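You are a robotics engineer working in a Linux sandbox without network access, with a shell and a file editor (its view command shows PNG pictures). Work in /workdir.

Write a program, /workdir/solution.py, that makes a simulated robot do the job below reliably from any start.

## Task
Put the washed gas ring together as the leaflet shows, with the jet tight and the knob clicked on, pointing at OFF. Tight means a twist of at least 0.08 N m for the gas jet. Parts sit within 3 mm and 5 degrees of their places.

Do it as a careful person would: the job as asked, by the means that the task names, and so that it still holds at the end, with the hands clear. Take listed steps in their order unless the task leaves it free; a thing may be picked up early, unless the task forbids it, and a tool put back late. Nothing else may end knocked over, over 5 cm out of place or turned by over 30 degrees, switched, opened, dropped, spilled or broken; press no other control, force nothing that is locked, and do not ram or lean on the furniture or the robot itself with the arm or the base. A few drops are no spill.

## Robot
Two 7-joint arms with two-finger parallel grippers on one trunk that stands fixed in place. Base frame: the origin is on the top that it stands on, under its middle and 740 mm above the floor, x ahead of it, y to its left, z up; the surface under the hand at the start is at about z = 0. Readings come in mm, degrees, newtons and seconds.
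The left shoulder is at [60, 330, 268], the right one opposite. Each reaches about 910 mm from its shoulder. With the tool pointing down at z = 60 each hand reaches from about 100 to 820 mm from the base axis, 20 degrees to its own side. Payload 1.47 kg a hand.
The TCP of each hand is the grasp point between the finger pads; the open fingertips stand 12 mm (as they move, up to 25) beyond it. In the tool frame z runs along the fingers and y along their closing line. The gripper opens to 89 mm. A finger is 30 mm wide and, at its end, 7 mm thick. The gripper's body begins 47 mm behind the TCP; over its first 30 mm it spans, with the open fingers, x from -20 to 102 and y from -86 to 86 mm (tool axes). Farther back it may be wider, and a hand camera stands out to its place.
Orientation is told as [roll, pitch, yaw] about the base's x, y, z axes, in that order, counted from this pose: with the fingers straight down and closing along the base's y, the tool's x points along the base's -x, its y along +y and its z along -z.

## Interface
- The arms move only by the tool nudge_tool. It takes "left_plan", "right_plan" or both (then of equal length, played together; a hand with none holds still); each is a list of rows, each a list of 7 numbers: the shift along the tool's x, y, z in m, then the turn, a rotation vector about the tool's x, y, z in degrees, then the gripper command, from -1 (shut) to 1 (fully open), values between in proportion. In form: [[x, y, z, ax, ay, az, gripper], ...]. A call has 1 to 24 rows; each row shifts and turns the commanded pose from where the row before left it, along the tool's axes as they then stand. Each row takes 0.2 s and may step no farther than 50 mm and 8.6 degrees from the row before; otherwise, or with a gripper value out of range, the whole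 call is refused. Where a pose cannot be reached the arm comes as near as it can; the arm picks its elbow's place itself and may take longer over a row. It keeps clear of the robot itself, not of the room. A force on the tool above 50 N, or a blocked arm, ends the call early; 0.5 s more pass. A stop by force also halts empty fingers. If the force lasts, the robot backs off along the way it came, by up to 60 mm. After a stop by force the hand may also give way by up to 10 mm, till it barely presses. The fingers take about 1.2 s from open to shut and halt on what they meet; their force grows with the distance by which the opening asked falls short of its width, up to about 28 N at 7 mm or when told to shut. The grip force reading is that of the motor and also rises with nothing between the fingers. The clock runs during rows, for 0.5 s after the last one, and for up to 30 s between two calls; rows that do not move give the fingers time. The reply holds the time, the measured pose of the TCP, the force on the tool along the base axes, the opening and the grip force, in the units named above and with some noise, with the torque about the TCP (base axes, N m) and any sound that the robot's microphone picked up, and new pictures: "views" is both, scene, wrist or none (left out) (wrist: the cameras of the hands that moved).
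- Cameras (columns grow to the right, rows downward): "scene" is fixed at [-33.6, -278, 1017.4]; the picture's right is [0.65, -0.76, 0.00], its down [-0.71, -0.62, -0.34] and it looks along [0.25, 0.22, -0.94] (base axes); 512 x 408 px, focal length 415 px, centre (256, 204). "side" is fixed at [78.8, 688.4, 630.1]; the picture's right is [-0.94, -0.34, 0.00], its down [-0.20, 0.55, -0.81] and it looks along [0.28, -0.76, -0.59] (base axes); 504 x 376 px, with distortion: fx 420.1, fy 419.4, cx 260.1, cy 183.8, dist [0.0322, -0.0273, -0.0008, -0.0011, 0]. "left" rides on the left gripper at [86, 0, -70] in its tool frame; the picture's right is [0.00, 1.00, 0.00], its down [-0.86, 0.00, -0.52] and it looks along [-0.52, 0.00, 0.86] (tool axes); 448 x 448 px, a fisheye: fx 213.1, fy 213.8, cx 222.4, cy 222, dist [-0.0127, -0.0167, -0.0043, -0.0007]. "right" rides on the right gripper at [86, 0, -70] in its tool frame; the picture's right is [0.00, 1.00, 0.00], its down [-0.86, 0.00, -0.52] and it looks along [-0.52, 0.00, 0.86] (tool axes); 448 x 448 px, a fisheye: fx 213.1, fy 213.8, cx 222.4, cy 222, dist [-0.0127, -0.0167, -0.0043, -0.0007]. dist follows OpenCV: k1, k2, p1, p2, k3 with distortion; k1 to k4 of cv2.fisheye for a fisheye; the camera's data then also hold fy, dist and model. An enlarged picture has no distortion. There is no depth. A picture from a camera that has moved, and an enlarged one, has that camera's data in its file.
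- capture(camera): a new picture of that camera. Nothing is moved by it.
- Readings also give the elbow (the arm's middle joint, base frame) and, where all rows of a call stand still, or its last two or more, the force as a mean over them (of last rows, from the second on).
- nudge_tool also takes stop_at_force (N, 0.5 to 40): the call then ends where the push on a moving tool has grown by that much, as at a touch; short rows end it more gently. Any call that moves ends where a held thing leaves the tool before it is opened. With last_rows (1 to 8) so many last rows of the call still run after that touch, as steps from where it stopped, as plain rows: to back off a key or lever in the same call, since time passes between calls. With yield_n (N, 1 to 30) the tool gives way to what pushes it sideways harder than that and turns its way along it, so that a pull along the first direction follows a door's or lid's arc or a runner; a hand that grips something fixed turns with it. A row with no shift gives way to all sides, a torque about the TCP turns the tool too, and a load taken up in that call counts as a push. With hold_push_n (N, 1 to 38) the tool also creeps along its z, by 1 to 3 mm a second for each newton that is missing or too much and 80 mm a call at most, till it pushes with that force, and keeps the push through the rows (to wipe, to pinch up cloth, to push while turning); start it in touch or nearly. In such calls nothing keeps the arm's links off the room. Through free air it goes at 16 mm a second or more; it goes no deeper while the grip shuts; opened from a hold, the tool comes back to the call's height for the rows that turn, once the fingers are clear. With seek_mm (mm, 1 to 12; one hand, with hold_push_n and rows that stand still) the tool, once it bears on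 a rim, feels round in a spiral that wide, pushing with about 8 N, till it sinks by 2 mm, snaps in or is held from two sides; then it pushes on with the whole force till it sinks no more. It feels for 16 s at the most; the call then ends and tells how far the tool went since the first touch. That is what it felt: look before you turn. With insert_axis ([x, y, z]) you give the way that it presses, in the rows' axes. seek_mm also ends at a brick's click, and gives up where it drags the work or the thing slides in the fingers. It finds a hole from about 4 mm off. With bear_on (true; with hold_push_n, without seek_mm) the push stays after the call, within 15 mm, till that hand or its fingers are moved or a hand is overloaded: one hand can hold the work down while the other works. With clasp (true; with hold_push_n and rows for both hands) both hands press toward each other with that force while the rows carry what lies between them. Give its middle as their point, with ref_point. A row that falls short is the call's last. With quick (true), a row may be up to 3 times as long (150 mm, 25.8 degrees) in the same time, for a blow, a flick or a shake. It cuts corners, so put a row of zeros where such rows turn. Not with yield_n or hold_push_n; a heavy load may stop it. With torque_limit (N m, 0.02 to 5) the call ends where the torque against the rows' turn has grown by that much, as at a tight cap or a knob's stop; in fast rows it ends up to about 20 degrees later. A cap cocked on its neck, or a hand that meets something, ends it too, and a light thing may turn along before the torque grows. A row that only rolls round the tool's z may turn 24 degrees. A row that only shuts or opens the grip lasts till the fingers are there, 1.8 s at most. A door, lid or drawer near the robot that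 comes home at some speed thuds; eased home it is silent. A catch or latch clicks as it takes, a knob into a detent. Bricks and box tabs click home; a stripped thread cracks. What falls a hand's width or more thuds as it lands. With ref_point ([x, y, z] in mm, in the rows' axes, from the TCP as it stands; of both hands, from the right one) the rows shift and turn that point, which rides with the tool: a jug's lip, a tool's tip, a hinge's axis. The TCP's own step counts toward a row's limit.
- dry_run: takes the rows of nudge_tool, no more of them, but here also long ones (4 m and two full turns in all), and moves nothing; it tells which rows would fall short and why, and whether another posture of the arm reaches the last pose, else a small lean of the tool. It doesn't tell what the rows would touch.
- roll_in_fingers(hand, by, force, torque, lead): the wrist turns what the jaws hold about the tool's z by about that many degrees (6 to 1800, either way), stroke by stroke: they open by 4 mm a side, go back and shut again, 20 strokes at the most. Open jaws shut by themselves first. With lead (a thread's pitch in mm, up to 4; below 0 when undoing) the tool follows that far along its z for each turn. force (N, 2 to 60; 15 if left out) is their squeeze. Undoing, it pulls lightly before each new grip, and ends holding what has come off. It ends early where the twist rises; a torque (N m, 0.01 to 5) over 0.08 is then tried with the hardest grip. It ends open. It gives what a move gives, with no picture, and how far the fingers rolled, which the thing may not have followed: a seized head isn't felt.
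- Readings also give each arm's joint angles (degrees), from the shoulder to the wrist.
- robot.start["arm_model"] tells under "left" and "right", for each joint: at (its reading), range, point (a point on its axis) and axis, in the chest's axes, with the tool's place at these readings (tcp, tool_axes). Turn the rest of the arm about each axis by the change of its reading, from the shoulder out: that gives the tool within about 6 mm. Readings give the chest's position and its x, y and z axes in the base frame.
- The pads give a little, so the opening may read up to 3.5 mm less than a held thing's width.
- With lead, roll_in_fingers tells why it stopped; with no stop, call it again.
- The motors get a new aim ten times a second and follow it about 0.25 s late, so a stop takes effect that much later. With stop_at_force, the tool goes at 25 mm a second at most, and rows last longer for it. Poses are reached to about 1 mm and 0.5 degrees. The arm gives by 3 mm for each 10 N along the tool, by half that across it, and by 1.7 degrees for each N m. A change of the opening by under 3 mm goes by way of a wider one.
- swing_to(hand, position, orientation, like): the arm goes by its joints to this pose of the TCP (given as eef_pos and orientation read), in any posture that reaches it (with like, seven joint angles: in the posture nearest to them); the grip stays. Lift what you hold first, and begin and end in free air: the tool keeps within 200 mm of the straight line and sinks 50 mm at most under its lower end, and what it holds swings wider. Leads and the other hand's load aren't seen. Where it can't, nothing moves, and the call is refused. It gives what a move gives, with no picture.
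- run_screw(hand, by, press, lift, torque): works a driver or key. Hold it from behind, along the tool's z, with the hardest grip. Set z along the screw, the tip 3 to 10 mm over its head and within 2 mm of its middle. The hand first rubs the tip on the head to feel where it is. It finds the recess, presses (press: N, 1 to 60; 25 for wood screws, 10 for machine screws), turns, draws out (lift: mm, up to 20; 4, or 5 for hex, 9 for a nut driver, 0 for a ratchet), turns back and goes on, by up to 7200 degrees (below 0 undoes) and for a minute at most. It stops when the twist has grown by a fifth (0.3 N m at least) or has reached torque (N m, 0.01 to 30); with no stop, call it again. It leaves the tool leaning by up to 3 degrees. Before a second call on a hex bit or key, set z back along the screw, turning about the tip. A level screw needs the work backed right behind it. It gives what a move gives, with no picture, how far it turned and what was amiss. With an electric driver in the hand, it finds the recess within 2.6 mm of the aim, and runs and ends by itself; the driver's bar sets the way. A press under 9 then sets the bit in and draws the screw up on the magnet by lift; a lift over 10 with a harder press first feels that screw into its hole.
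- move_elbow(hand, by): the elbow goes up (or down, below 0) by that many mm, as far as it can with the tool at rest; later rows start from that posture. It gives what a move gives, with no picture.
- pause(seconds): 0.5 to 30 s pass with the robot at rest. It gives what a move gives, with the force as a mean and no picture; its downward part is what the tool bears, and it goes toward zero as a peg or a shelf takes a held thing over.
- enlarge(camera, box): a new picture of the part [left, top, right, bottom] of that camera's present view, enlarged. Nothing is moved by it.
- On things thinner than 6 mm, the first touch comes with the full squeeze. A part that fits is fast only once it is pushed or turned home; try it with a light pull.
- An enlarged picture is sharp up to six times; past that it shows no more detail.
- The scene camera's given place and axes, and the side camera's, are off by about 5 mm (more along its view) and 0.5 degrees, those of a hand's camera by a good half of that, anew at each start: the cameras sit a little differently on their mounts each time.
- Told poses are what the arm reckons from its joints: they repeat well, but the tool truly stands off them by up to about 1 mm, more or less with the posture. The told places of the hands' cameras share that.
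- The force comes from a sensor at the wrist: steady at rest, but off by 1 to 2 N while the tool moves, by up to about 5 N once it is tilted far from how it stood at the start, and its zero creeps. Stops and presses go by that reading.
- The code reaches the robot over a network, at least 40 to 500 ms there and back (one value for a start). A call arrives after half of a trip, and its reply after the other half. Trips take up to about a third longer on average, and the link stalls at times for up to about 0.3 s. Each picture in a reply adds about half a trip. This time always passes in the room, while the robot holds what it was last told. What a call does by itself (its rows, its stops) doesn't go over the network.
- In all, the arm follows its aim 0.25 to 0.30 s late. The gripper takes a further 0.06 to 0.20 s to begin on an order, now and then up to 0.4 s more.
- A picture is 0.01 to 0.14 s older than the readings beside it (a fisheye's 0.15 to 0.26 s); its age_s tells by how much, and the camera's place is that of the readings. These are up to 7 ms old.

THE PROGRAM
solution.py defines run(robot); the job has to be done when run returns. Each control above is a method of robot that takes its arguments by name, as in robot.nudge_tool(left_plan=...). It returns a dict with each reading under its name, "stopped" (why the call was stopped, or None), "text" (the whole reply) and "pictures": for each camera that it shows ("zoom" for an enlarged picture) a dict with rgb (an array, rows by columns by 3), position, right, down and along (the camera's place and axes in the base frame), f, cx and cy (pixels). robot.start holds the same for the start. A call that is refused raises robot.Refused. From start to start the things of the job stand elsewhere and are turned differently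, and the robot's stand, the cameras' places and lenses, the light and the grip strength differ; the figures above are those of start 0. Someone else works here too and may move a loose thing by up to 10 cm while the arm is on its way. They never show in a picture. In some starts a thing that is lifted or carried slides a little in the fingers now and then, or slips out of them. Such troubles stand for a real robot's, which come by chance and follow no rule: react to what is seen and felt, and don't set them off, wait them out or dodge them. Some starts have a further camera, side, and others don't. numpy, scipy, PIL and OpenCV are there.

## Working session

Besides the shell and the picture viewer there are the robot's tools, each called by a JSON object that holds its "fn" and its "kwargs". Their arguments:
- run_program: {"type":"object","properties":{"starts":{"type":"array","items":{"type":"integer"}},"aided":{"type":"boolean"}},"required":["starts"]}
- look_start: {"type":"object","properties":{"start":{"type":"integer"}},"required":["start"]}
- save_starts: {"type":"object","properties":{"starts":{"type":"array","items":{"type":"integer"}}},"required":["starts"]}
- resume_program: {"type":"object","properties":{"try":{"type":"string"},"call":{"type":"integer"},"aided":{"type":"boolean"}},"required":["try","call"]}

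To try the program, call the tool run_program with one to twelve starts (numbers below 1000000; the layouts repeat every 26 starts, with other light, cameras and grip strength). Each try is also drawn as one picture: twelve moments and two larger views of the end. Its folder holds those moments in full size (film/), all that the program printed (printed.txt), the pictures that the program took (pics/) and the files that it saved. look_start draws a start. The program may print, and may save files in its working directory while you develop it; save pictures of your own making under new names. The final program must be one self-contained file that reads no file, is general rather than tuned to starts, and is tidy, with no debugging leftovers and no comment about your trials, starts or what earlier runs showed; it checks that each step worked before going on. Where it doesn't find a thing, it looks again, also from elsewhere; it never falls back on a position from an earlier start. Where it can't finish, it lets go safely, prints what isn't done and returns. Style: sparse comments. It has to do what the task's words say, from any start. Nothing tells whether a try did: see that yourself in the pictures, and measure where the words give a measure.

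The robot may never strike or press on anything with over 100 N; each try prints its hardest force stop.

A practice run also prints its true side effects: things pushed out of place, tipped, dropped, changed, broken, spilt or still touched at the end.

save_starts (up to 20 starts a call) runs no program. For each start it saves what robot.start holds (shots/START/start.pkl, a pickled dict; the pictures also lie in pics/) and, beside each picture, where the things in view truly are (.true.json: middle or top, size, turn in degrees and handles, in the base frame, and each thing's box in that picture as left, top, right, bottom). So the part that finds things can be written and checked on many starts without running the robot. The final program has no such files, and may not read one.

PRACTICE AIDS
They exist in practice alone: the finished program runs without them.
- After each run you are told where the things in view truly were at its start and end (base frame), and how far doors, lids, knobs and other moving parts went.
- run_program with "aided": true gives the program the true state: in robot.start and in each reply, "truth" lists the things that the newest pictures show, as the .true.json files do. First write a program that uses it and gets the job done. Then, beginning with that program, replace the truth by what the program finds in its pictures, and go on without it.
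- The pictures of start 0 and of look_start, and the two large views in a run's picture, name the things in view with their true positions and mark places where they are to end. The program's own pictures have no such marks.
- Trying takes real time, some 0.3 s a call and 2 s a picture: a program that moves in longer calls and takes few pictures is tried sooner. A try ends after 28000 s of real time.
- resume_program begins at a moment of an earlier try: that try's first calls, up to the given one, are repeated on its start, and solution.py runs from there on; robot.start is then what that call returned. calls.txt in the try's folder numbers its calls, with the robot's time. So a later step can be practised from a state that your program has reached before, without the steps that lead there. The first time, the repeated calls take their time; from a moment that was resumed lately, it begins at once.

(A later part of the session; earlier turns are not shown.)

```bash
cd /workdir && cat src/c_vision.py
```

```text
# ---------------------------------------------------------------- vision

Match = namedtuple("Match", "view points normals targets weights")
Fit = namedtuple("Fit", "pose score count matches")
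RAY = np.cumsum(np.minimum(0.7 * 1.25 ** np.arange(44), 4.0))


class View:
    """A picture with its camera. `hiding` lists (shape, pose) pairs that may cover things in it."""

    def __init__(self, picture, pose=None, hiding=()):
        told = np.column_stack([picture[k] for k in ("right", "down", "along", "position")])
        self.pose = np.r_[told, [[0, 0, 0, 1]]] if pose is None else pose
        self.focal = np.array([picture["f"], picture.get("fy", picture["f"])])
        self.centre = np.array([picture["cx"], picture["cy"]])
        self.model, self.dist = picture.get("model"), picture.get("dist")
        self.rgb = cv2.GaussianBlur(picture["rgb"].astype(np.float32), (0, 0), 0.7)
        self.size = np.array(self.rgb.shape[1::-1])
        self.hiding = list(hiding)

    def project(self, points, camera=None):
        local = carry(inverse(self.pose if camera is None else camera), points)
        r = np.maximum(np.hypot(local[..., 0], local[..., 1]), 1e-9)
        angle = np.minimum(np.arctan2(r, local[..., 2]), 1.45)
        if self.model == "fisheye":
            spread = angle * (1 + sum(k * angle ** (2 * i + 2) for i, k in enumerate(self.dist)))
        else:
            spread = np.tan(angle)
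        return self.centre + self.focal * local[..., :2] * (spread / r)[..., None] - 0.5

    def framed(self, pixels, border=3):
        inside = np.all((pixels > border) & (pixels < self.size - border), -1)
        if self.model == "fisheye":
            inside &= np.linalg.norm(pixels - self.centre, axis=-1) < self.focal[0]
        return inside

    def sees(self, points, hiding=()):
        seen = self.framed(self.project(points))
        way = self.pose[:3, 3] - points[seen]
        distance = np.linalg.norm(way, axis=1, keepdims=True)
        rays = points[seen, None] + (way / distance)[:, None] * RAY[:, None]
        hidden = np.zeros(rays.shape[:2], bool)
        for shape, pose in [*self.hiding, *hiding]:
            hidden |= shape.solid(carry(inverse(pose), rays))
        seen[seen] = ~(hidden & (RAY < distance - 25)).any(1)
        return seen

    def edges(self, shape, pose):
        """The shape's edge points that are in sight, with their pixels and their normals in the picture."""
        points, tangents = shape.edges(carry(inverse(pose), self.pose[:3, 3]))
        seen = self.sees(carry(pose, points), [(shape, pose)])
        pixels = self.project(carry(pose, points[seen]))
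        along = self.project(carry(pose, points[seen] + 0.1 * tangents[seen])) - pixels
        return points[seen], pixels, along[:, ::-1] * [1, -1] / (np.linalg.norm(along, axis=1, keepdims=True) + 1e-9)

    def colours(self, pixels):
        at = [pixels[..., 1], pixels[..., 0]]
        return np.stack([map_coordinates(self.rgb[..., c], at, order=1, mode="nearest") for c in range(3)], -1)

    def scale(self, point):
        """Pixels to a mm at this point."""
        pixels = self.project(point + np.array([[0, 0, 0], [1, 0, 0], [0, 1, 0.0]]))
        return np.linalg.norm(pixels[1:] - pixels[0], axis=1).max()


def edge_peaks(view, pixels, normals, reach):
    """Places and strengths of the picture's edges along each normal."""
    offsets = np.arange(-reach - 2, reach + 3.0)
    along = normals[:, None, ::-1] * [1, -1]
    lines = pixels[:, None] + offsets[:, None] * normals[:, None]
    profile = sum(view.colours(lines + k * along) for k in (-1.2, 0, 1.2)) / 3
    slope = np.linalg.norm(profile[:, 2:] - profile[:, :-2], axis=-1)
    before, here, after = slope[:, :-2], slope[:, 1:-1], slope[:, 2:]
    peak = (here > before) & (here >= after)
    places = offsets[2:-2] + peak * 0.5 * (before - after) / np.minimum(before - 2 * here + after, -1e-6)
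    contrast = here / (gaussian_filter1d(profile.sum(-1), 3, axis=1)[:, 2:-2] + 60)
    return places, peak * contrast ** 2 / (contrast ** 2 + 0.025 ** 2)


def best_slide(normals, strengths, reach):
    """The shift in the picture that lays most model edges on picture edges."""
    energy = gaussian_filter1d(strengths, 1.0, axis=1)
    slides = grid([-reach] * 2, [reach] * 2, max(1.0, reach / 20))
    slides = slides[np.linalg.norm(slides, axis=1) <= reach]
    columns = np.round(slides @ normals.T).astype(int) + reach
    return slides[energy[np.arange(len(normals)), columns].sum(1).argmax()]


def fit(views, shape, pose, freedom, reach=3.0):
    """Lays the shape's edges on the pictures. `freedom` is how far the pose may be off, axis by axis."""
    start, freedom, change = pose, np.array(freedom, float), np.zeros(6)
    for stage, span in enumerate((reach, 1.2, 0.7)):
        found = []
        for view in views:
            points, pixels, normals = view.edges(shape, pose)
            if len(points) < 12:
                continue
            moved = [view.project(carry(start @ twist(change + 0.01 * e), points)) for e in np.eye(6)]
            slopes = np.einsum("kni,ni->nk", np.array(moved) - pixels, normals) / 0.01
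            scale = view.scale(carry(pose, points.mean(0)))
            width = int(np.clip(span * scale, 3, 70))
            places, strengths = edge_peaks(view, pixels, normals, width)
            first = normals @ best_slide(normals, strengths, width) if stage == 0 else np.zeros(len(points))
            found.append([view, points, pixels, normals, slopes, places, strengths, first, width, scale])
        if not found:
            return Fit(pose, 0.0, 0, [])
        for part in (0.25, 0.2, 0.16, 0.12, 0.1, 0.08, 0.06, 0.0):
            matrix, vector, matches = np.diag(freedom ** -2), -change * freedom ** -2, []
            for view, points, pixels, normals, slopes, places, strengths, guess, width, scale in found:
                pull = strengths * np.exp(-0.5 * ((places - guess[:, None]) / max(part * width, 0.8, 0.2 * scale)) ** 2)
                target = (pull * places).sum(1) / (pull.sum(1) + 1e-9)
                weight = np.minimum(pull.sum(1), 1)
                matrix += slopes.T @ (slopes * weight[:, None]) / 4
                vector += slopes.T @ (weight * target) / 4
                matches.append(Match(view, points, normals, (normals * pixels).sum(1) + target, weight))
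            step = np.linalg.solve(matrix, vector)
            for item in found:
                item[7] = item[4] @ step
        change += step
        pose = start @ twist(change)
    weights = np.concatenate([m.weights for m in matches])
    return Fit(pose, weights.mean(), len(weights), matches)


def likeness(rgb, colour):
    """How well pixels go with a colour's name, from 0 to 1."""
    def over(value, limit, softness):
        return 0.5 + 0.5 * np.tanh((value - limit) / softness)

    r, g, b = np.moveaxis(np.log(rgb + 4), -1, 0)
    red, blue = r - g, b - g
    if colour == "brass":
        return over(-blue, 0.48, 0.1) * over(-red, -0.6, 0.1)
    if colour == "red":
        return over(red + blue, 0.3, 0.1) * over(red, 0.35, 0.1)
    if colour == "blue":
        return over(blue - red, 0.3, 0.1)
    if colour == "wood":
        return over(red - blue, 0.2, 0.05) * over(blue, -0.58, 0.05) * over(-red - blue, -0.25, 0.05)
    grey = over(blue - red, -0.28, 0.08) * over(red - blue, -0.25, 0.08)
    if colour == "black":
        return grey * over(-g, -np.log(105), 0.25)
    return grey * over(g, np.log(58), 0.2)


def flatten(view, points, cell, colour, even=0.0):
    """On a level grid of points: the direction of edges (two channels) and the likeness to a colour, less `even`."""
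    pixels = view.project(points).astype(np.float32)
    blur = 0.4 * cell * view.scale(points.mean((0, 1)))
    source = cv2.GaussianBlur(view.rgb, (0, 0), blur) if blur > 0.5 else view.rgb
    rgb = cv2.remap(source, pixels, None, cv2.INTER_LINEAR, borderMode=cv2.BORDER_REPLICATE)
    gx, gy = (cv2.Sobel(np.log(rgb + 20), -1, *order) / 8 for order in ((1, 0), (0, 1)))
    power = (gx ** 2 + gy ** 2).sum(-1) + 0.04 ** 2
    fields = [(gx ** 2 - gy ** 2).sum(-1) / power, 2 * (gx * gy).sum(-1) / power, likeness(rgb, colour) - even]
    return (np.dstack(fields) * view.framed(pixels)[..., None]).astype(np.float32)


def find(view, part, centre, radius, z=0.0, turns=None, most=3):
    """Likely poses of an upright part that stands at height z near the centre, best first, with their scores."""
    size = np.abs(part.outline.points[:, :2]).max() * 1.45
    cell = max(size / 70, 0.7 / view.scale(np.r_[centre[:2], z]), radius / 350, 0.4)
    half, inner = int((radius + size) / cell), int(size / cell) + 1
    steps = np.arange(-half, half + 1) * cell
    x, y = np.meshgrid(centre[0] + steps, centre[1] + steps)
    fields = cv2.split(flatten(view, np.dstack([x, y, np.full_like(x, z + part.top)]), cell, part.colour))

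    def sweep(field, points, weights):
        kernel = np.zeros((2 * inner + 1,) * 2, np.float32)
        at = np.round(points[:, :2] / cell).astype(int) + inner
        np.add.at(kernel, (at[:, 1], at[:, 0]), weights / len(points))
        return cv2.filter2D(field, -1, kernel, borderType=cv2.BORDER_CONSTANT)

    near = np.hypot(x - centre[0], y - centre[1]) <= radius
    found = []
    for yaw in part.turns if turns is None else turns:
        rim, tangents = carry(turn(z=yaw), part.outline.points), carry(turn(z=yaw), part.outline.tangents)
        twice = 2 * np.arctan2(tangents[:, 1], tangents[:, 0])
        edges = sweep(fields[0], rim, -np.cos(twice)) + sweep(fields[1], rim, -np.sin(twice))
        score = np.maximum(edges, 0) * sweep(fields[2], carry(turn(z=yaw), part.face), 1.0) * near
        for _ in range(most):
            row, column = np.unravel_index(score.argmax(), score.shape)
            found.append((score[row, column], shift(x[row, column], y[row, column], z) @ turn(z=yaw)))
            cv2.circle(score, (int(column), int(row)), inner // 3 + 2, 0, -1)
    best = []
    for score, pose in sorted(found, key=lambda item: -item[0]):
        if score > 0.08 and all(apart(pose, other) > size / 4 or pose[:2, 0] @ other[:2, 0] < 0 for _, other in best):
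            best.append((score, pose))
    return best[:most]


class Plan(View):
    """A view redrawn from straight above, with pixels of `cell` mm at the centre's height, as evidence for a part."""

    def __init__(self, view, part, centre, radius, cell):
        self.part, self.cell, self.reach = part, cell, int(1.25 * part.size / cell) + 4
        n, eye = int(radius / cell) + self.reach, view.pose[:3, 3]
        self.pose, self.size, self.model, self.hiding = shift(*eye) @ DOWN, np.full(2, 2 * n + 1), None, []
        self.focal = np.full(2, (eye[2] - centre[2]) / cell)
        self.centre = n + 0.5 + (centre[:2] - eye[:2]) * (1, -1) / cell
        offsets = np.dstack(np.meshgrid(np.arange(n, -n - 1, -1) * cell, np.arange(-n, n + 1) * cell))
        self.offsets = offsets[self.reach:-self.reach, self.reach:-self.reach]
        fields = flatten(view, centre + offsets @ np.eye(2, 3), cell, part.colour, 0.5)
        grain, tone = fields[..., :2], fields[..., 2]
        for shape, pose in view.hiding:
            points = carry(pose, shape.hull)
            points = points[points[:, 2] < eye[2] - 40]
            hides = self.paint(self.project(points[points[:, 2] > centre[2]]), 12 / cell)
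            tone[hides] = np.maximum(tone[hides], 0)
            if shape.colour in (part.colour, None):
                same = self.paint(self.project(points), 12 / cell)
                tone[same] = np.minimum(tone[same], 0)
            if len(shape.points) and len(points):
                grain[self.paint(self.edges(shape, pose)[1], 4)] *= 0.2
        self.fields = fields

    def paint(self, pixels, width):
        mask = np.zeros(self.size, np.uint8)
        column, row = pixels[self.framed(pixels, 1)].round().astype(int).T
        mask[row, column] = 1
        return cv2.dilate(mask, np.ones((int(width) | 1,) * 2, np.uint8)) > 0

    def evidence(self, pose):
        """How much speaks for the part in this pose, shifted by each of the offsets."""
        def cells(pixels):
            return tuple(np.clip(pixels.round().astype(int) - self.size // 2 + self.reach, 0, 2 * self.reach).T[::-1])

        _, pixels, normals = self.edges(self.part, pose)
        kernel = np.zeros((2 * self.reach + 1, 2 * self.reach + 1, 3), np.float32)
        twice = 2 * np.arctan2(normals[:, 1], normals[:, 0])
        kernel[..., :2][cells(pixels)] = np.c_[np.cos(twice), np.sin(twice)]
        body = np.zeros(kernel.shape[:2], np.uint8)
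        body[cells(self.project(carry(pose, self.part.hull)))] = 1
        body = cv2.morphologyEx(body, cv2.MORPH_CLOSE, np.ones((int(5 / self.cell) | 1,) * 2, np.uint8))
        fringe = cv2.dilate(body, np.ones((7, 7), np.uint8)) - body
        kernel[..., 2] = 0.2 * (body - fringe * (body.sum() / fringe.sum()))
        return cv2.matchTemplate(self.fields, kernel, cv2.TM_CCORR) * self.cell / self.part.size


def best_offset(plans, pose, allowed=1):
    score = allowed * np.mean([plan.evidence(pose) for plan in plans], 0)
    best = np.unravel_index(score.argmax(), score.shape)
    return score[best], shift(*plans[0].offsets[best])


def climb(views, part, pose):
    """Turns, raises and shifts the pose for as long as the evidence for it grows."""
    plans = [Plan(view, part, carry(pose, part.middle), 12, max(part.size / 24, 0.6)) for view in views]
    score, offset = best_offset(plans, pose)
    for step in (12, 12, 12, 6, 6, 3):
        for move in np.r_[np.eye(6)[2:], -np.eye(6)[2:]] * step * (0, 0, 0.4, 1, 1, 1):
            middle = shift(*carry(pose, part.middle))
            other = middle @ twist(move) @ inverse(middle) @ pose
            if (found := best_offset(plans, other))[0] > score:
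                (score, offset), pose = found, other
    return score, offset @ pose


def differ(part, a, b):
    """Whether two poses of a part are far apart or unlike."""
    change = inverse(a) @ b
    angle = np.linalg.norm(untwist(change)[3:]) if part.spin else tilt(change)
    return angle > 40 or np.linalg.norm(carry(change, part.middle) - part.middle) > 25


def rummage(views, part, centre, radius, terrain, most=8):
    """(evidence, pose) pairs, best first, for a part that may lie any way up on the table or on the terrain."""
    found, distinct = [], []
    for floor in (0, 30, 60, 85, 110):
        middle = np.r_[centre[:2], floor + 12]
        plans = [Plan(view, part, middle, radius, max(part.size / 20, radius / 140, 0.7)) for view in views]
        allowed = np.linalg.norm(plans[0].offsets, axis=-1) <= radius
        if floor:
            shelf = cKDTree(terrain[np.abs(terrain[:, 2] - floor) < 12, :2])
            allowed &= shelf.query(centre[:2] + plans[0].offsets)[0] < 8 + part.size / 3
        for pose in part.attitudes(30) if allowed.any() else ():
            pose = shift(*centre[:2], floor) @ pose
            score, offset = best_offset(plans, pose, allowed)
            found.append((score, offset @ pose))
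    for _, pose in sorted(found, key=lambda item: -item[0]):
        if len(distinct) < most and all(differ(part, pose, other) for other in distinct):
            distinct.append(pose)
    return sorted((climb(views, part, pose) for pose in distinct), key=lambda item: -item[0])


def settle(views, part, guesses):
    """The poses, best first, in which the part can be laid well on the pictures, starting from the guesses."""
    rated = []
    for pose in guesses:
        for reach in (5, 2):
            found = fit(views, part, pose, (4, 4, 4, 8, 8, 8), reach)
            pose = found.pose
        plans = [Plan(view, part, carry(pose, part.middle), 0, max(part.size / 40, 0.5)) for view in views]
        rating = found.score * best_offset(plans, pose)[0]
        if found.score > 0.45 and rating > 2.2:
            rated.append((rating, shift(z=max(-lowest(part, pose), 0)) @ right_way_up(part, pose)))
    return [pose for _, pose in sorted(rated, key=lambda item: -item[0])]


def right_way_up(part, pose):
    """The tube and the flame ring are the same either way up."""
    if part in (TUBE, RING) and tilt(pose) > 90:
        return pose @ shift(z=2 * part.middle[2]) @ turn(x=180)
    return pose


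def turned_to_mark(view, pose):
    """The knob's pose with x along its white mark."""
    poses = [pose @ turn(z=yaw) for yaw in range(0, 360, 3)]
    lines = np.array([carry(each, grid([5, 0, 25], [14, 0, 25], 1)) for each in poses])
    whiteness = np.percentile(view.colours(view.project(lines)).min(-1), 25, axis=1)
    return poses[gaussian_filter1d(whiteness, 1.5, mode="wrap").argmax()]


def spot(view, part, centre, radius, z=0.0):
    """The fits of an upright part near the centre, each scored by outline, colour and edges."""
    fits = []
    for score, pose in find(view, part, centre, radius, z):
        if part is KNOB:
            pose = turned_to_mark(view, pose)
        found = fit([view], part, pose, (3, 3, 0.01, 0.01, 0.01, 3), 3)
        fits.append(found._replace(score=found.score * score ** 0.3))
    return fits


def calibrate(fits, body):
    """What to add to the hand camera's place, and the body's pose, from views all round the body."""
    matches = [match for found in fits for match in found.matches]
    leeway = np.r_[[4, 4, 6, 0.4, 0.4, 0.4], [50, 50, 0.3, 0.1, 0.1, 10], ([0.2] * 3 + [0.03] * 3) * len(matches)]

    def misses(x):
        pose, out = body @ twist(x[6:12]), [x / leeway]
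        for m, own in zip(matches, x[12:].reshape(-1, 6)):
            pixels = m.view.project(carry(pose, m.points), m.view.pose @ twist(x[:6] + own))
            miss = ((pixels * m.normals).sum(1) - m.targets) * np.sqrt(m.weights)
            out.append(miss / (1 + miss ** 2) ** 0.25)
        return np.concatenate(out)

    x = least_squares(misses, np.zeros(len(leeway)), method="lm").x
    return twist(x[:6]), level(body @ twist(x[6:12]), 0)
```

```bash
cd /workdir && cat src/d_arm.py; cat src/b_shapes.py
```

```text
# ---------------------------------------------------------------- the arms

FULL_OPENING = 89.0
PARKING = {"left": (410, 40), "right": (390, -95)}


def tip_depth(opening):
    """How far the fingertips stand beyond the TCP."""
    return np.sqrt(55 ** 2 - ((opening - 18) / 2) ** 2) - 30


@lru_cache(256)
def hand_shape(opening, with_camera=False):
    hand, half, tip = Shape("hand"), opening / 2, tip_depth(opening)
    for side in (np.eye(4), turn(z=180)):
        hand.box((-15.5, half, tip - 40), (15.5, half + 6.5, tip), side, 15)
        hand.box((-9, half, tip - 40), (9, half + 13, tip - 8), side, 15)
        hand.box((-15, half, -50), (15, half + 22, tip - 38), side, 15)
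        hand.box((-14, half, -80), (14, 54 + 0.38 * opening, tip - 52), side, 15)
    hand.box((-28, -52, -85), (28, 52, -47), step=20).box((-38, -52, -260), (38, 52, -85), step=20)
    if with_camera:
        hand.box((-57, -18, -260), (0, 18, -84), step=20).box((0, -20, -260), (112, 20, -66), step=20)
        hand.box((-70, -70, -300), (70, 70, -200), step=35)
    return hand


def clearance(hand, tools, points):
    """The least distance, up to 20, between the points and the hand at any of these poses; below 0 inside it."""
    least = 20.0
    for tool in tools:
        local = carry(inverse(tool), points)
        local = local[np.all((local > hand.hull.min(0) - least) & (local < hand.hull.max(0) + least), 1)]
        for into, low, high in hand.boxes:
            beyond = np.abs(carry(into, local) - (low + high) / 2) - (high - low) / 2
            beyond = beyond[np.all(beyond < least, 1)]
            distance = np.linalg.norm(np.maximum(beyond, 0), axis=1) + np.minimum(beyond.max(1), 0)
            least = distance.min(initial=least)
        if least < 0:
            break
    return least


def enlarged(robot, camera, whole, points):
    """The enlarged picture of a camera that takes in the points; `whole` is that camera's full view."""
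    pixels = whole.project(points)
    low, high = pixels.min(0), pixels.max(0)
    if whole.model == "fisheye":
        low, high = np.clip(low, 65, 380), np.clip(high, 65, 380)
    half = np.maximum((high - low) / 2, whole.size / 12)
    middle = np.clip((low + high) / 2, half, whole.size - half)
    box = np.r_[np.maximum(middle - half, 0), np.minimum(middle + half, whole.size)]
    return robot.enlarge(camera=camera, box=[int(v) for v in box])["pictures"]["zoom"]


class Arm:
    def __init__(self, robot, side, readings):
        self.robot, self.side, self.readings = robot, side, readings
        model = robot.start["arm_model"][side]
        chest = np.array(robot.start["chest axes"]).T
        self.shoulder = np.array(robot.start["chest position"]) + chest @ model["point"][0]
        self.wrist_sense = np.sign(np.dot(model["axis"][6], model["tool_axes"][2]))
        self.camera = View(robot.start["pictures"][side])
        self.lens = inverse(self.pose) @ self.camera.pose
        self.posture = [float(angle) for angle in self.read("joint angles")]
        self.calibrated = self.parked = False
        self.asked, self.heard = FULL_OPENING, []
        self.aim, self.doubt = self.pose, np.eye(6) * 0.01

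    def read(self, name):
        return np.array(self.readings[f"{self.side}_{name}"], float)

    @property
    def pose(self):
        pose = shift(*self.read("eef_pos"))
        pose[:3, :3] = Rotation.from_euler("xyz", self.read("orientation"), degrees=True).as_matrix()
        return pose @ DOWN

    @property
    def width(self):
        return float(self.read("grip_width"))

    @property
    def wound(self):
        """How far the wrist is turned; it can't pass through 0 or 360."""
        return 180 - self.wrist_sense * self.read("joint angles")[6]

    def polar(self, pose):
        """Radius, heading and height about the arm's base, then wrist turn (0 to 360), pitch and roll."""
        out = pose[:3, 3] - self.shoulder
        roll, pitch, yaw = Rotation.from_matrix((pose @ DOWN)[:3, :3]).as_euler("xyz", degrees=True)
        return np.array([np.hypot(*out[:2]), bearing(out), pose[2, 3], (yaw - bearing(out)) % 360, pitch, roll])

    def unpolar(self, values):
        radius, heading, z, wrist, pitch, roll = values
        place = shift(*self.shoulder[:2], z) @ turn(z=heading) @ shift(radius)
        return place @ turn(z=wrist) @ turn(y=pitch) @ turn(x=roll) @ DOWN

    def strain(self, pose):
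        """A rough cost of holding this pose; infinite where the arm surely can't."""
        span = np.linalg.norm(carry(pose, [0, 0, -247]) - self.shoulder)
        wound = abs(self.polar(pose)[3] - 180)
        if not 160 < span < 715 or wound > 172:
            return np.inf
        sideways = (turn(z=-self.polar(pose)[1]) @ pose)[1, 2]
        return max(0, 250 - span) / 20 + max(0, span - 640) / 20 + max(0, wound - 140) / 10 + 6 * sideways ** 2

    def effort(self, pose):
        return self.strain(pose) + abs(self.polar(pose)[3] - self.wound) / 200

    def ends(self, goal):
        here, there = self.polar(self.aim), self.polar(goal)
        here[3] = self.wound + wrap(here[3] - self.wound)
        return here, there

    def low_route(self, goal, load, obstacles):
        """Poses on which the hand and its load (points about the TCP) just clear what lies under them."""
        here, there = self.ends(goal)
        n = int(max(apart(self.aim, goal) / 25, np.abs(there - here)[3:].max() / 15, 1))
        way = np.linspace(here, there, n + 1)
        ground = np.zeros((500, 500), np.float32)
        np.maximum.at(ground, tuple((obstacles[:, :2] // 5).astype(int).T), obstacles[:, 2])
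        ground = cv2.dilate(np.roll(ground, 250, (0, 1)), cv2.getStructuringElement(cv2.MORPH_ELLIPSE, (7, 7)))
        moving = np.r_[load, hand_shape(self.width, True).hull]
        for values in way:
            points = carry(self.unpolar(values), moving)
            values[2] += 8 + (ground[tuple((points[:, :2] // 5).astype(int).T + 250)] - points[:, 2]).max()
        way[:, 2] = maximum_filter1d(way[:, 2], 3)
        way[-1, 2] = max(way[-1, 2], there[2])
        return [*map(self.unpolar, way), goal]

    def route(self, goal, height):
        """Poses that lead up, round the arm's base with the wrist within its range, and down to the goal."""
        here, there = self.ends(goal)
        if np.all(np.abs(there - here)[[0, 1, 3]] < (25, 4, 12)):
            return [goal]
        ends = [np.r_[end[:2], max(end[2], height, 280 * self.parked), end[3:]] for end in (here, there)]
        lifts = [np.r_[end[:2], min(end[2] + 50, top[2]), end[3:]] for end, top in zip((here, there), ends)]
        for end in ends:
            end[0] = np.clip(end[0], 200, 620)
        n = int(np.ceil(np.max(np.abs(ends[1] - ends[0])[[1, 3]] / (25, 60)) + 1e-6))
        way = [lifts[0], *(ends[0] + (ends[1] - ends[0]) * k / n for k in range(n + 1)), lifts[1]]
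        return [*map(self.unpolar, way), goal]

    def rows(self, poses, step=45.0, angle=8.0):
        rows, here = [], self.aim
        command = float(np.clip(2 * self.asked / FULL_OPENING - 1, -1, 1))
        for goal in poses:
            change = untwist(inverse(here) @ goal)
            n = int(np.ceil(max(np.linalg.norm(change[:3]) / step, np.linalg.norm(change[3:]) / angle, 1e-6)))
            for k in range(n):
                along = carry(turn(*-change[3:] * k / n), change[:3] / n)
                rows.append([*map(float, along / 1000), *map(float, change[3:] / n), command])
            here = goal
        return rows

    def can_follow(self, poses):
        some = [poses[k] for k in np.unique(np.linspace(0, len(poses) - 1, 24).round().astype(int))]
        reply = self.robot.dry_run(**{f"{self.side}_plan": self.rows(some, 1e4, 1e4)})
        return "short" not in reply["text"]

    def note(self, reply, slack=None):
        """Takes in a reply. Rows go on from the commanded pose, which is not told, so a Kalman filter follows it."""
        self.readings.update(reply)
        self.heard += re.findall(r"heard: (.*)", reply["text"])
        miss = np.r_[self.pose[:3, 3] - self.aim[:3, 3], untwist(self.pose @ inverse(self.aim))[3:]]
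        lever = np.eye(6)
        lever[:3, 3:] = np.radians(np.cross(self.pose[:3, 3], np.eye(3)))
        doubt = lever @ self.doubt @ lever.T + np.diag([0.08] * 3 + [0.01] * 3) ** 2
        if slack is not None:
            doubt[:3, :3] += slack
        noise = np.diag([0.35] * 3 + [0.25] * 3) ** 2
        if miss @ np.linalg.solve(doubt + noise, miss) > 40:
            doubt += np.eye(6) * 1e4
        gain = doubt @ inverse(doubt + noise)
        step = gain @ miss
        self.aim = shift(*self.aim[:3, 3] + step[:3]) @ turn(*step[3:]) @ shift(*-self.aim[:3, 3]) @ self.aim
        self.doubt = inverse(lever) @ (doubt - gain @ doubt) @ inverse(lever).T
        return reply["stopped"]

    def play(self, rows, **options):
        """Runs the rows and tells why they were stopped, if they were."""
        for first in range(0, len(rows), 24):
            reply = self.robot.nudge_tool(**{f"{self.side}_plan": rows[first:first + 24]}, **options)
            way = -self.aim[:3, 3]
            for row in rows[first:first + 24]:
                self.aim = self.aim @ twist(np.multiply(row[:6], [1000] * 3 + [1] * 3))
            way += self.aim[:3, 3]
            slack = np.eye(3) * 100 if "hold_push_n" in options else np.outer(way, way) * bool(reply["stopped"])
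            if self.note(reply, slack) or "out of reach" in reply["text"]:
                return reply["stopped"]
        return None

    def still(self, count=1):
        return self.rows([self.aim]) * count

    def follow(self, poses, step=45.0):
        for way in (poses, poses[-1:]):
            stopped = self.play(self.rows(way, step) + self.still())
            miss = untwist(inverse(self.pose) @ poses[-1])
            distance, angle = np.linalg.norm(miss.reshape(2, 3), axis=1)
            if stopped:
                raise Trouble(f"the {self.side} arm was stopped ({stopped})")
            if distance < 2.5 and angle < 2:
                return
            if distance > 15:
                break
        raise OutOfReach(f"the {self.side} arm cannot reach its aim")

    def swing(self, goal):
        """Goes by the joints, and into the arm's usual posture."""
        roll_pitch_yaw = Rotation.from_matrix((goal @ DOWN)[:3, :3]).as_euler("xyz", degrees=True)
        try:
            reply = self.robot.swing_to(hand=self.side, position=goal[:3, 3].tolist(),
                                        orientation=roll_pitch_yaw.tolist(), like=self.posture)
        except self.robot.Refused:
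            raise OutOfReach(f"the {self.side} arm cannot reach its aim") from None
        self.aim, self.doubt = goal, np.eye(6) * 0.01
        if self.note(reply, np.eye(3)):
            raise Trouble(f"the {self.side} arm was stopped ({reply['stopped']})")

    def travel(self, goal, height, way=None):
        """Goes this way or over the height; failing that, with the elbow raised, and failing that, by the joints."""
        way, self.parked = way or self.route(goal, height), False
        with suppress(OutOfReach):
            return self.follow(way)
        self.raise_elbow()
        if self.can_follow(way := self.route(goal, height)):
            with suppress(OutOfReach):
                return self.follow(way)
        self.rise(max(height + 60 - self.aim[2, 3], 0))
        self.swing(shift(z=max(height + 60 - goal[2, 3], 0)) @ goal)
        self.follow([goal])

    def feel(self, goal, force, step=4.0):
        """Goes to the goal slowly and tells whether it touched something on the way."""
        return self.play(self.rows([goal], step), stop_at_force=force)

    def push(self, force, **options):
        """Bears straight down with this force."""
        axis = [float(v) for v in -self.aim[2, :3]]
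        return self.play(self.still(8), hold_push_n=force, insert_axis=axis, **options)

    def rise(self, by, step=45.0):
        return self.play(self.rows([shift(z=by) @ self.aim], step))

    def grip(self, opening):
        self.asked = float(np.clip(opening, 0, FULL_OPENING))
        self.play(self.still())

    def raise_elbow(self):
        self.note(self.robot.move_elbow(hand=self.side, by=300))

    def look(self, points):
        """An enlarged view of the points from the hand's camera."""
        self.camera.pose = self.pose @ self.lens
        picture = enlarged(self.robot, self.side, self.camera, points)
        return View(picture, self.camera.pose, [(hand_shape(self.width), self.pose)])

    def park(self):
        """Takes the hand out of the scene camera's way and the other arm's."""
        if not self.parked:
            self.raise_elbow()
            self.travel(self.unpolar([*PARKING[self.side], 340, np.clip(self.wound, 40, 320), 0, 0]), 280)
            self.parked = True


# ---------------------------------------------------------------- the things

class Part(Shape):
    """A shape with what it takes to spot it: a colour, and a face at height `top` with an outline."""

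    def __init__(self, name, colour, top, turns=(0,), spin=0):
        super().__init__(name, colour)
        self.top, self.turns, self.spin = top, turns, spin
        self.outline = Shape(name)
        self.face = np.zeros((0, 3))

    @cached_property
    def middle(self):
        return (self.hull.min(0) + self.hull.max(0)) / 2

    @cached_property
    def size(self):
        return np.linalg.norm(self.hull - self.middle, axis=1).max()

    def attitudes(self, step):
        """Poses in all orientations, about `step` apart, with the middle over the origin and the lowest point at 0."""
        for lean in range(0, 181, step):
            count = max(1, round(360 / step * np.sin(np.radians(lean))))
            for azimuth, spin in product(np.arange(count) * 360 / count, range(0, max(self.spin, 1), step)):
                pose = turn(z=azimuth) @ turn(y=lean) @ turn(z=spin) @ shift(*-self.middle)
                yield shift(z=-lowest(self, pose)) @ pose

    def round_face(self, inner, outer, *rims):
        points = grid([-outer] * 2, [outer] * 2, outer / 14)
        r = np.linalg.norm(points, axis=1)
        points = points[(r >= inner) & (r <= outer)]
        self.face = np.c_[points, np.full(len(points), self.top)]
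        for r in rims:
            self.outline.circle(r, self.top)
        return self

    def square_face(self, x0, x1, y0, y1):
        self.face = grid([x0 + 2, y0 + 2, self.top], [x1 - 2, y1 - 2, self.top], (y1 - y0) / 12 + 2)
        self.outline.rectangle(x0, x1, y0, y1, self.top)
        return self


SOCKETS = [turn(z=a) @ shift(92, 0, 58) @ turn(z=180) for a in (45, -45, 135, -135)]
SPINDLE = shift(-112, 0, 58)
SLOTS = [shift(x, -20, 12) @ turn(z=90) for x in (-69, -23, 23, 69)]
SAG = shift(z=-0.5) @ turn(y=1)  # how a support stands in a socket


def make_body():
    """Its origin lies on the table under the stud; x runs from the spindle to OFF."""
    body = Part("gas ring body", "steel", 58, range(-180, 180, 3)).square_face(-142, 98, -102, 102)
    body.rectangle(-142, 98, -102, 102, 57.7, step=8).box((-141, -101, 0), (97, 101, 57), step=8)
    for at in SOCKETS:
        body.rectangle(-12.5, 12.5, -9.5, 9.5, 18, at=at, step=3).rectangle(-9.5, 9.5, -6.5, 6.5, 18, at=at)
        body.outline.rectangle(-9.5, 9.5, -6.5, 6.5, 18, at=at, step=1)
        body.box((-12.5, -9.5, 0), (12.5, 9.5, 18), at)
        for x, y in grid([-12.5, -9.5], [12.5, 9.5], 30):
            body.line([(x, y, 0), (x, y, 18)], at, 3, closed=False)
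    body.lathe([(0, 58), (20, 58), (20, 62.5), (18.5, 64), (3, 64), (3, 72.7), (2, 74), (0, 74)], plain=(1, 4))
    body.lathe([(0, 0), (3.5, 0), (3.5, 13), (2.5, 14), (0, 14)], SPINDLE, plain=(1,))
    body.outline.circle(19.5, 63).circle(3, 72, shift(-112))
    strokes = [(-118.6, -107.3, y) for y in (24.5, 26.8, 29.2, 31.5, 36.5, 38.85)]
    strokes += [(-86.3, -77.5, y) for y in (2.1, 0.35, -5.7, -7.5)] + [(-117.1, -109, y) for y in (-24.05, -25.75)]
    for x0, x1, y in strokes:
        body.line([(x0, y, 58.2), (x1, y, 58.2)], closed=False)
    for x, y in ((-77.5, 2.1), (-77.5, -5.7), (-117.1, -24.05)):
        body.line([(x, y, 58.2), (x, y - 6.4, 58.2)], closed=False)
    return body


def make_holder(filled):
    holder = Part("draining holder", "blue", 12, range(-180, 180, 4)).square_face(-90, 90, -34, 34)
    holder.rectangle(-89.7, 89.7, -33.7, 33.7, 11.7, step=4).box((-89, -33, 0), (89, 33, 11.5), step=8)
    for at in SLOTS:
        holder.rectangle(-12.5, 12.5, -9.5, 9.5, 20, at=at).box((-12.5, -9.5, 0), (12.5, 9.5, 20), at)
    for at in filled:
        holder.join(SUPPORT, at)
    return holder


def make_support():
    """Its origin is the foot of its post; its arm points along x."""
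    support = Part("pot support", "black", 70, range(-180, 180, 5), spin=360).square_face(-8, 54, -5, 5)
    side = [(-8, 0), (-8, 70), (54, 70), (54, 63), (8, 51), (8, 0)]
    for y in (-5, 5):
        support.line([(x, y, z) for x, z in side])
    for x, z in side[:4] + side[5:]:
        support.line([(x, -5, z), (x, 5, z)], step=0.8, closed=False)
    support.box((-8, -5, 0), (8, 5, 70)).box((0, -5, 63), (54, 5, 70))
    return support.box((0, -5, 0), (47, 5, 6.5), shift(8, 0, 51) @ turn(y=-14.6))


def make_knob():
    """Its white mark points along x."""
    knob = Part("gas knob", "red", 12, spin=180).round_face(0, 15, 18)
    knob.lathe([(0, 10), (4, 10), (4, 0), (18, 0), (18, 10.5), (16.5, 12), (0, 12)], plain=(1,))
    knob.rectangle(3, 15, -1.3, 1.3, 25.2, step=0.5).rectangle(-16.8, 16.8, -5.6, 5.6, 23.8)
    for y in (-5.8, 5.8):
        knob.line([(-15, y, 12), (15, y, 12)], closed=False)
    return knob.box((-16.8, -5.6, 10), (16.8, 5.6, 24))


BODY, SUPPORT, KNOB = make_body(), make_support(), make_knob()
HOLDER = make_holder([])
STAND = Shape("leaflet stand", None).box((0, -245, -4), (340, 265, 0), shift(120) @ turn(y=-53.9), step=10)
DISH = Part("spill dish", "black", 19).round_face(30, 66, 69.4).lathe(
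    [(20.5, 0), (64.5, 0), (69.4, 19), (65.8, 19), (61, 4), (20.5, 2.2)], plain=(0, 1))
JET = Part("gas jet", "brass", 15).round_face(0, 7, 8.7).lathe(
    [(0, 10), (3.3, 10), (3.3, 0), (8.8, 0), (8.6, 15), (4, 19), (0.9, 19), (0, 19)], plain=(1,))
TUBE = Part("mixing tube", "steel", 30).round_face(10.8, 13.2, 14, 9.8).lathe(
    [(9.8, 1.2), (11, 0), (13, 0), (14, 1), (14, 29), (13, 30), (11, 30), (9.8, 28.8)])
HEAD = Part("burner head", "steel", 13).round_face(24, 49, 51.8).lathe(
    [(14.6, 0), (20, 0), (20, 8), (51.8, 8), (51.8, 12.8), (38.5, 12.8), (38.5, 17.6), (37, 19), (35.3, 18.6),
     (35.1, 12.8), (20, 12.8), (20, 23), (19, 24), (9, 23.8), (9, 20), (14.6, 20)], plain=(14, 15))
RING = Part("flame ring", "brass", 12).round_face(42, 50, 51.8, 39.5).lathe(
    [(39.1, 0.8), (52, 0.2), (51.8, 12), (40, 12), (39.1, 11)])
COVER = Part("ring cover", "black", 12).round_face(38, 52, 54, 35.5).lathe(
    [(35, 0), (38.5, 0), (38.5, 5.3), (54.1, 5.3), (54.1, 10.5), (52.5, 12.3), (36.6, 13), (35.1, 11.4)])
CROWN = Part("inner crown", "brass", 16).round_face(14.5, 23, 25, 12.5).lathe(
    [(12, 6), (21, 6), (21, 0), (25, 0), (25, 15.6), (24.5, 16), (13, 16), (12, 15)])
CAP = Part("flame cap", "black", 13).round_face(0, 24, 26.8).lathe(
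    [(0, 0), (11.5, 0), (11.5, 7.3), (26.9, 7.3), (26.6, 13.5), (0, 15)])
```

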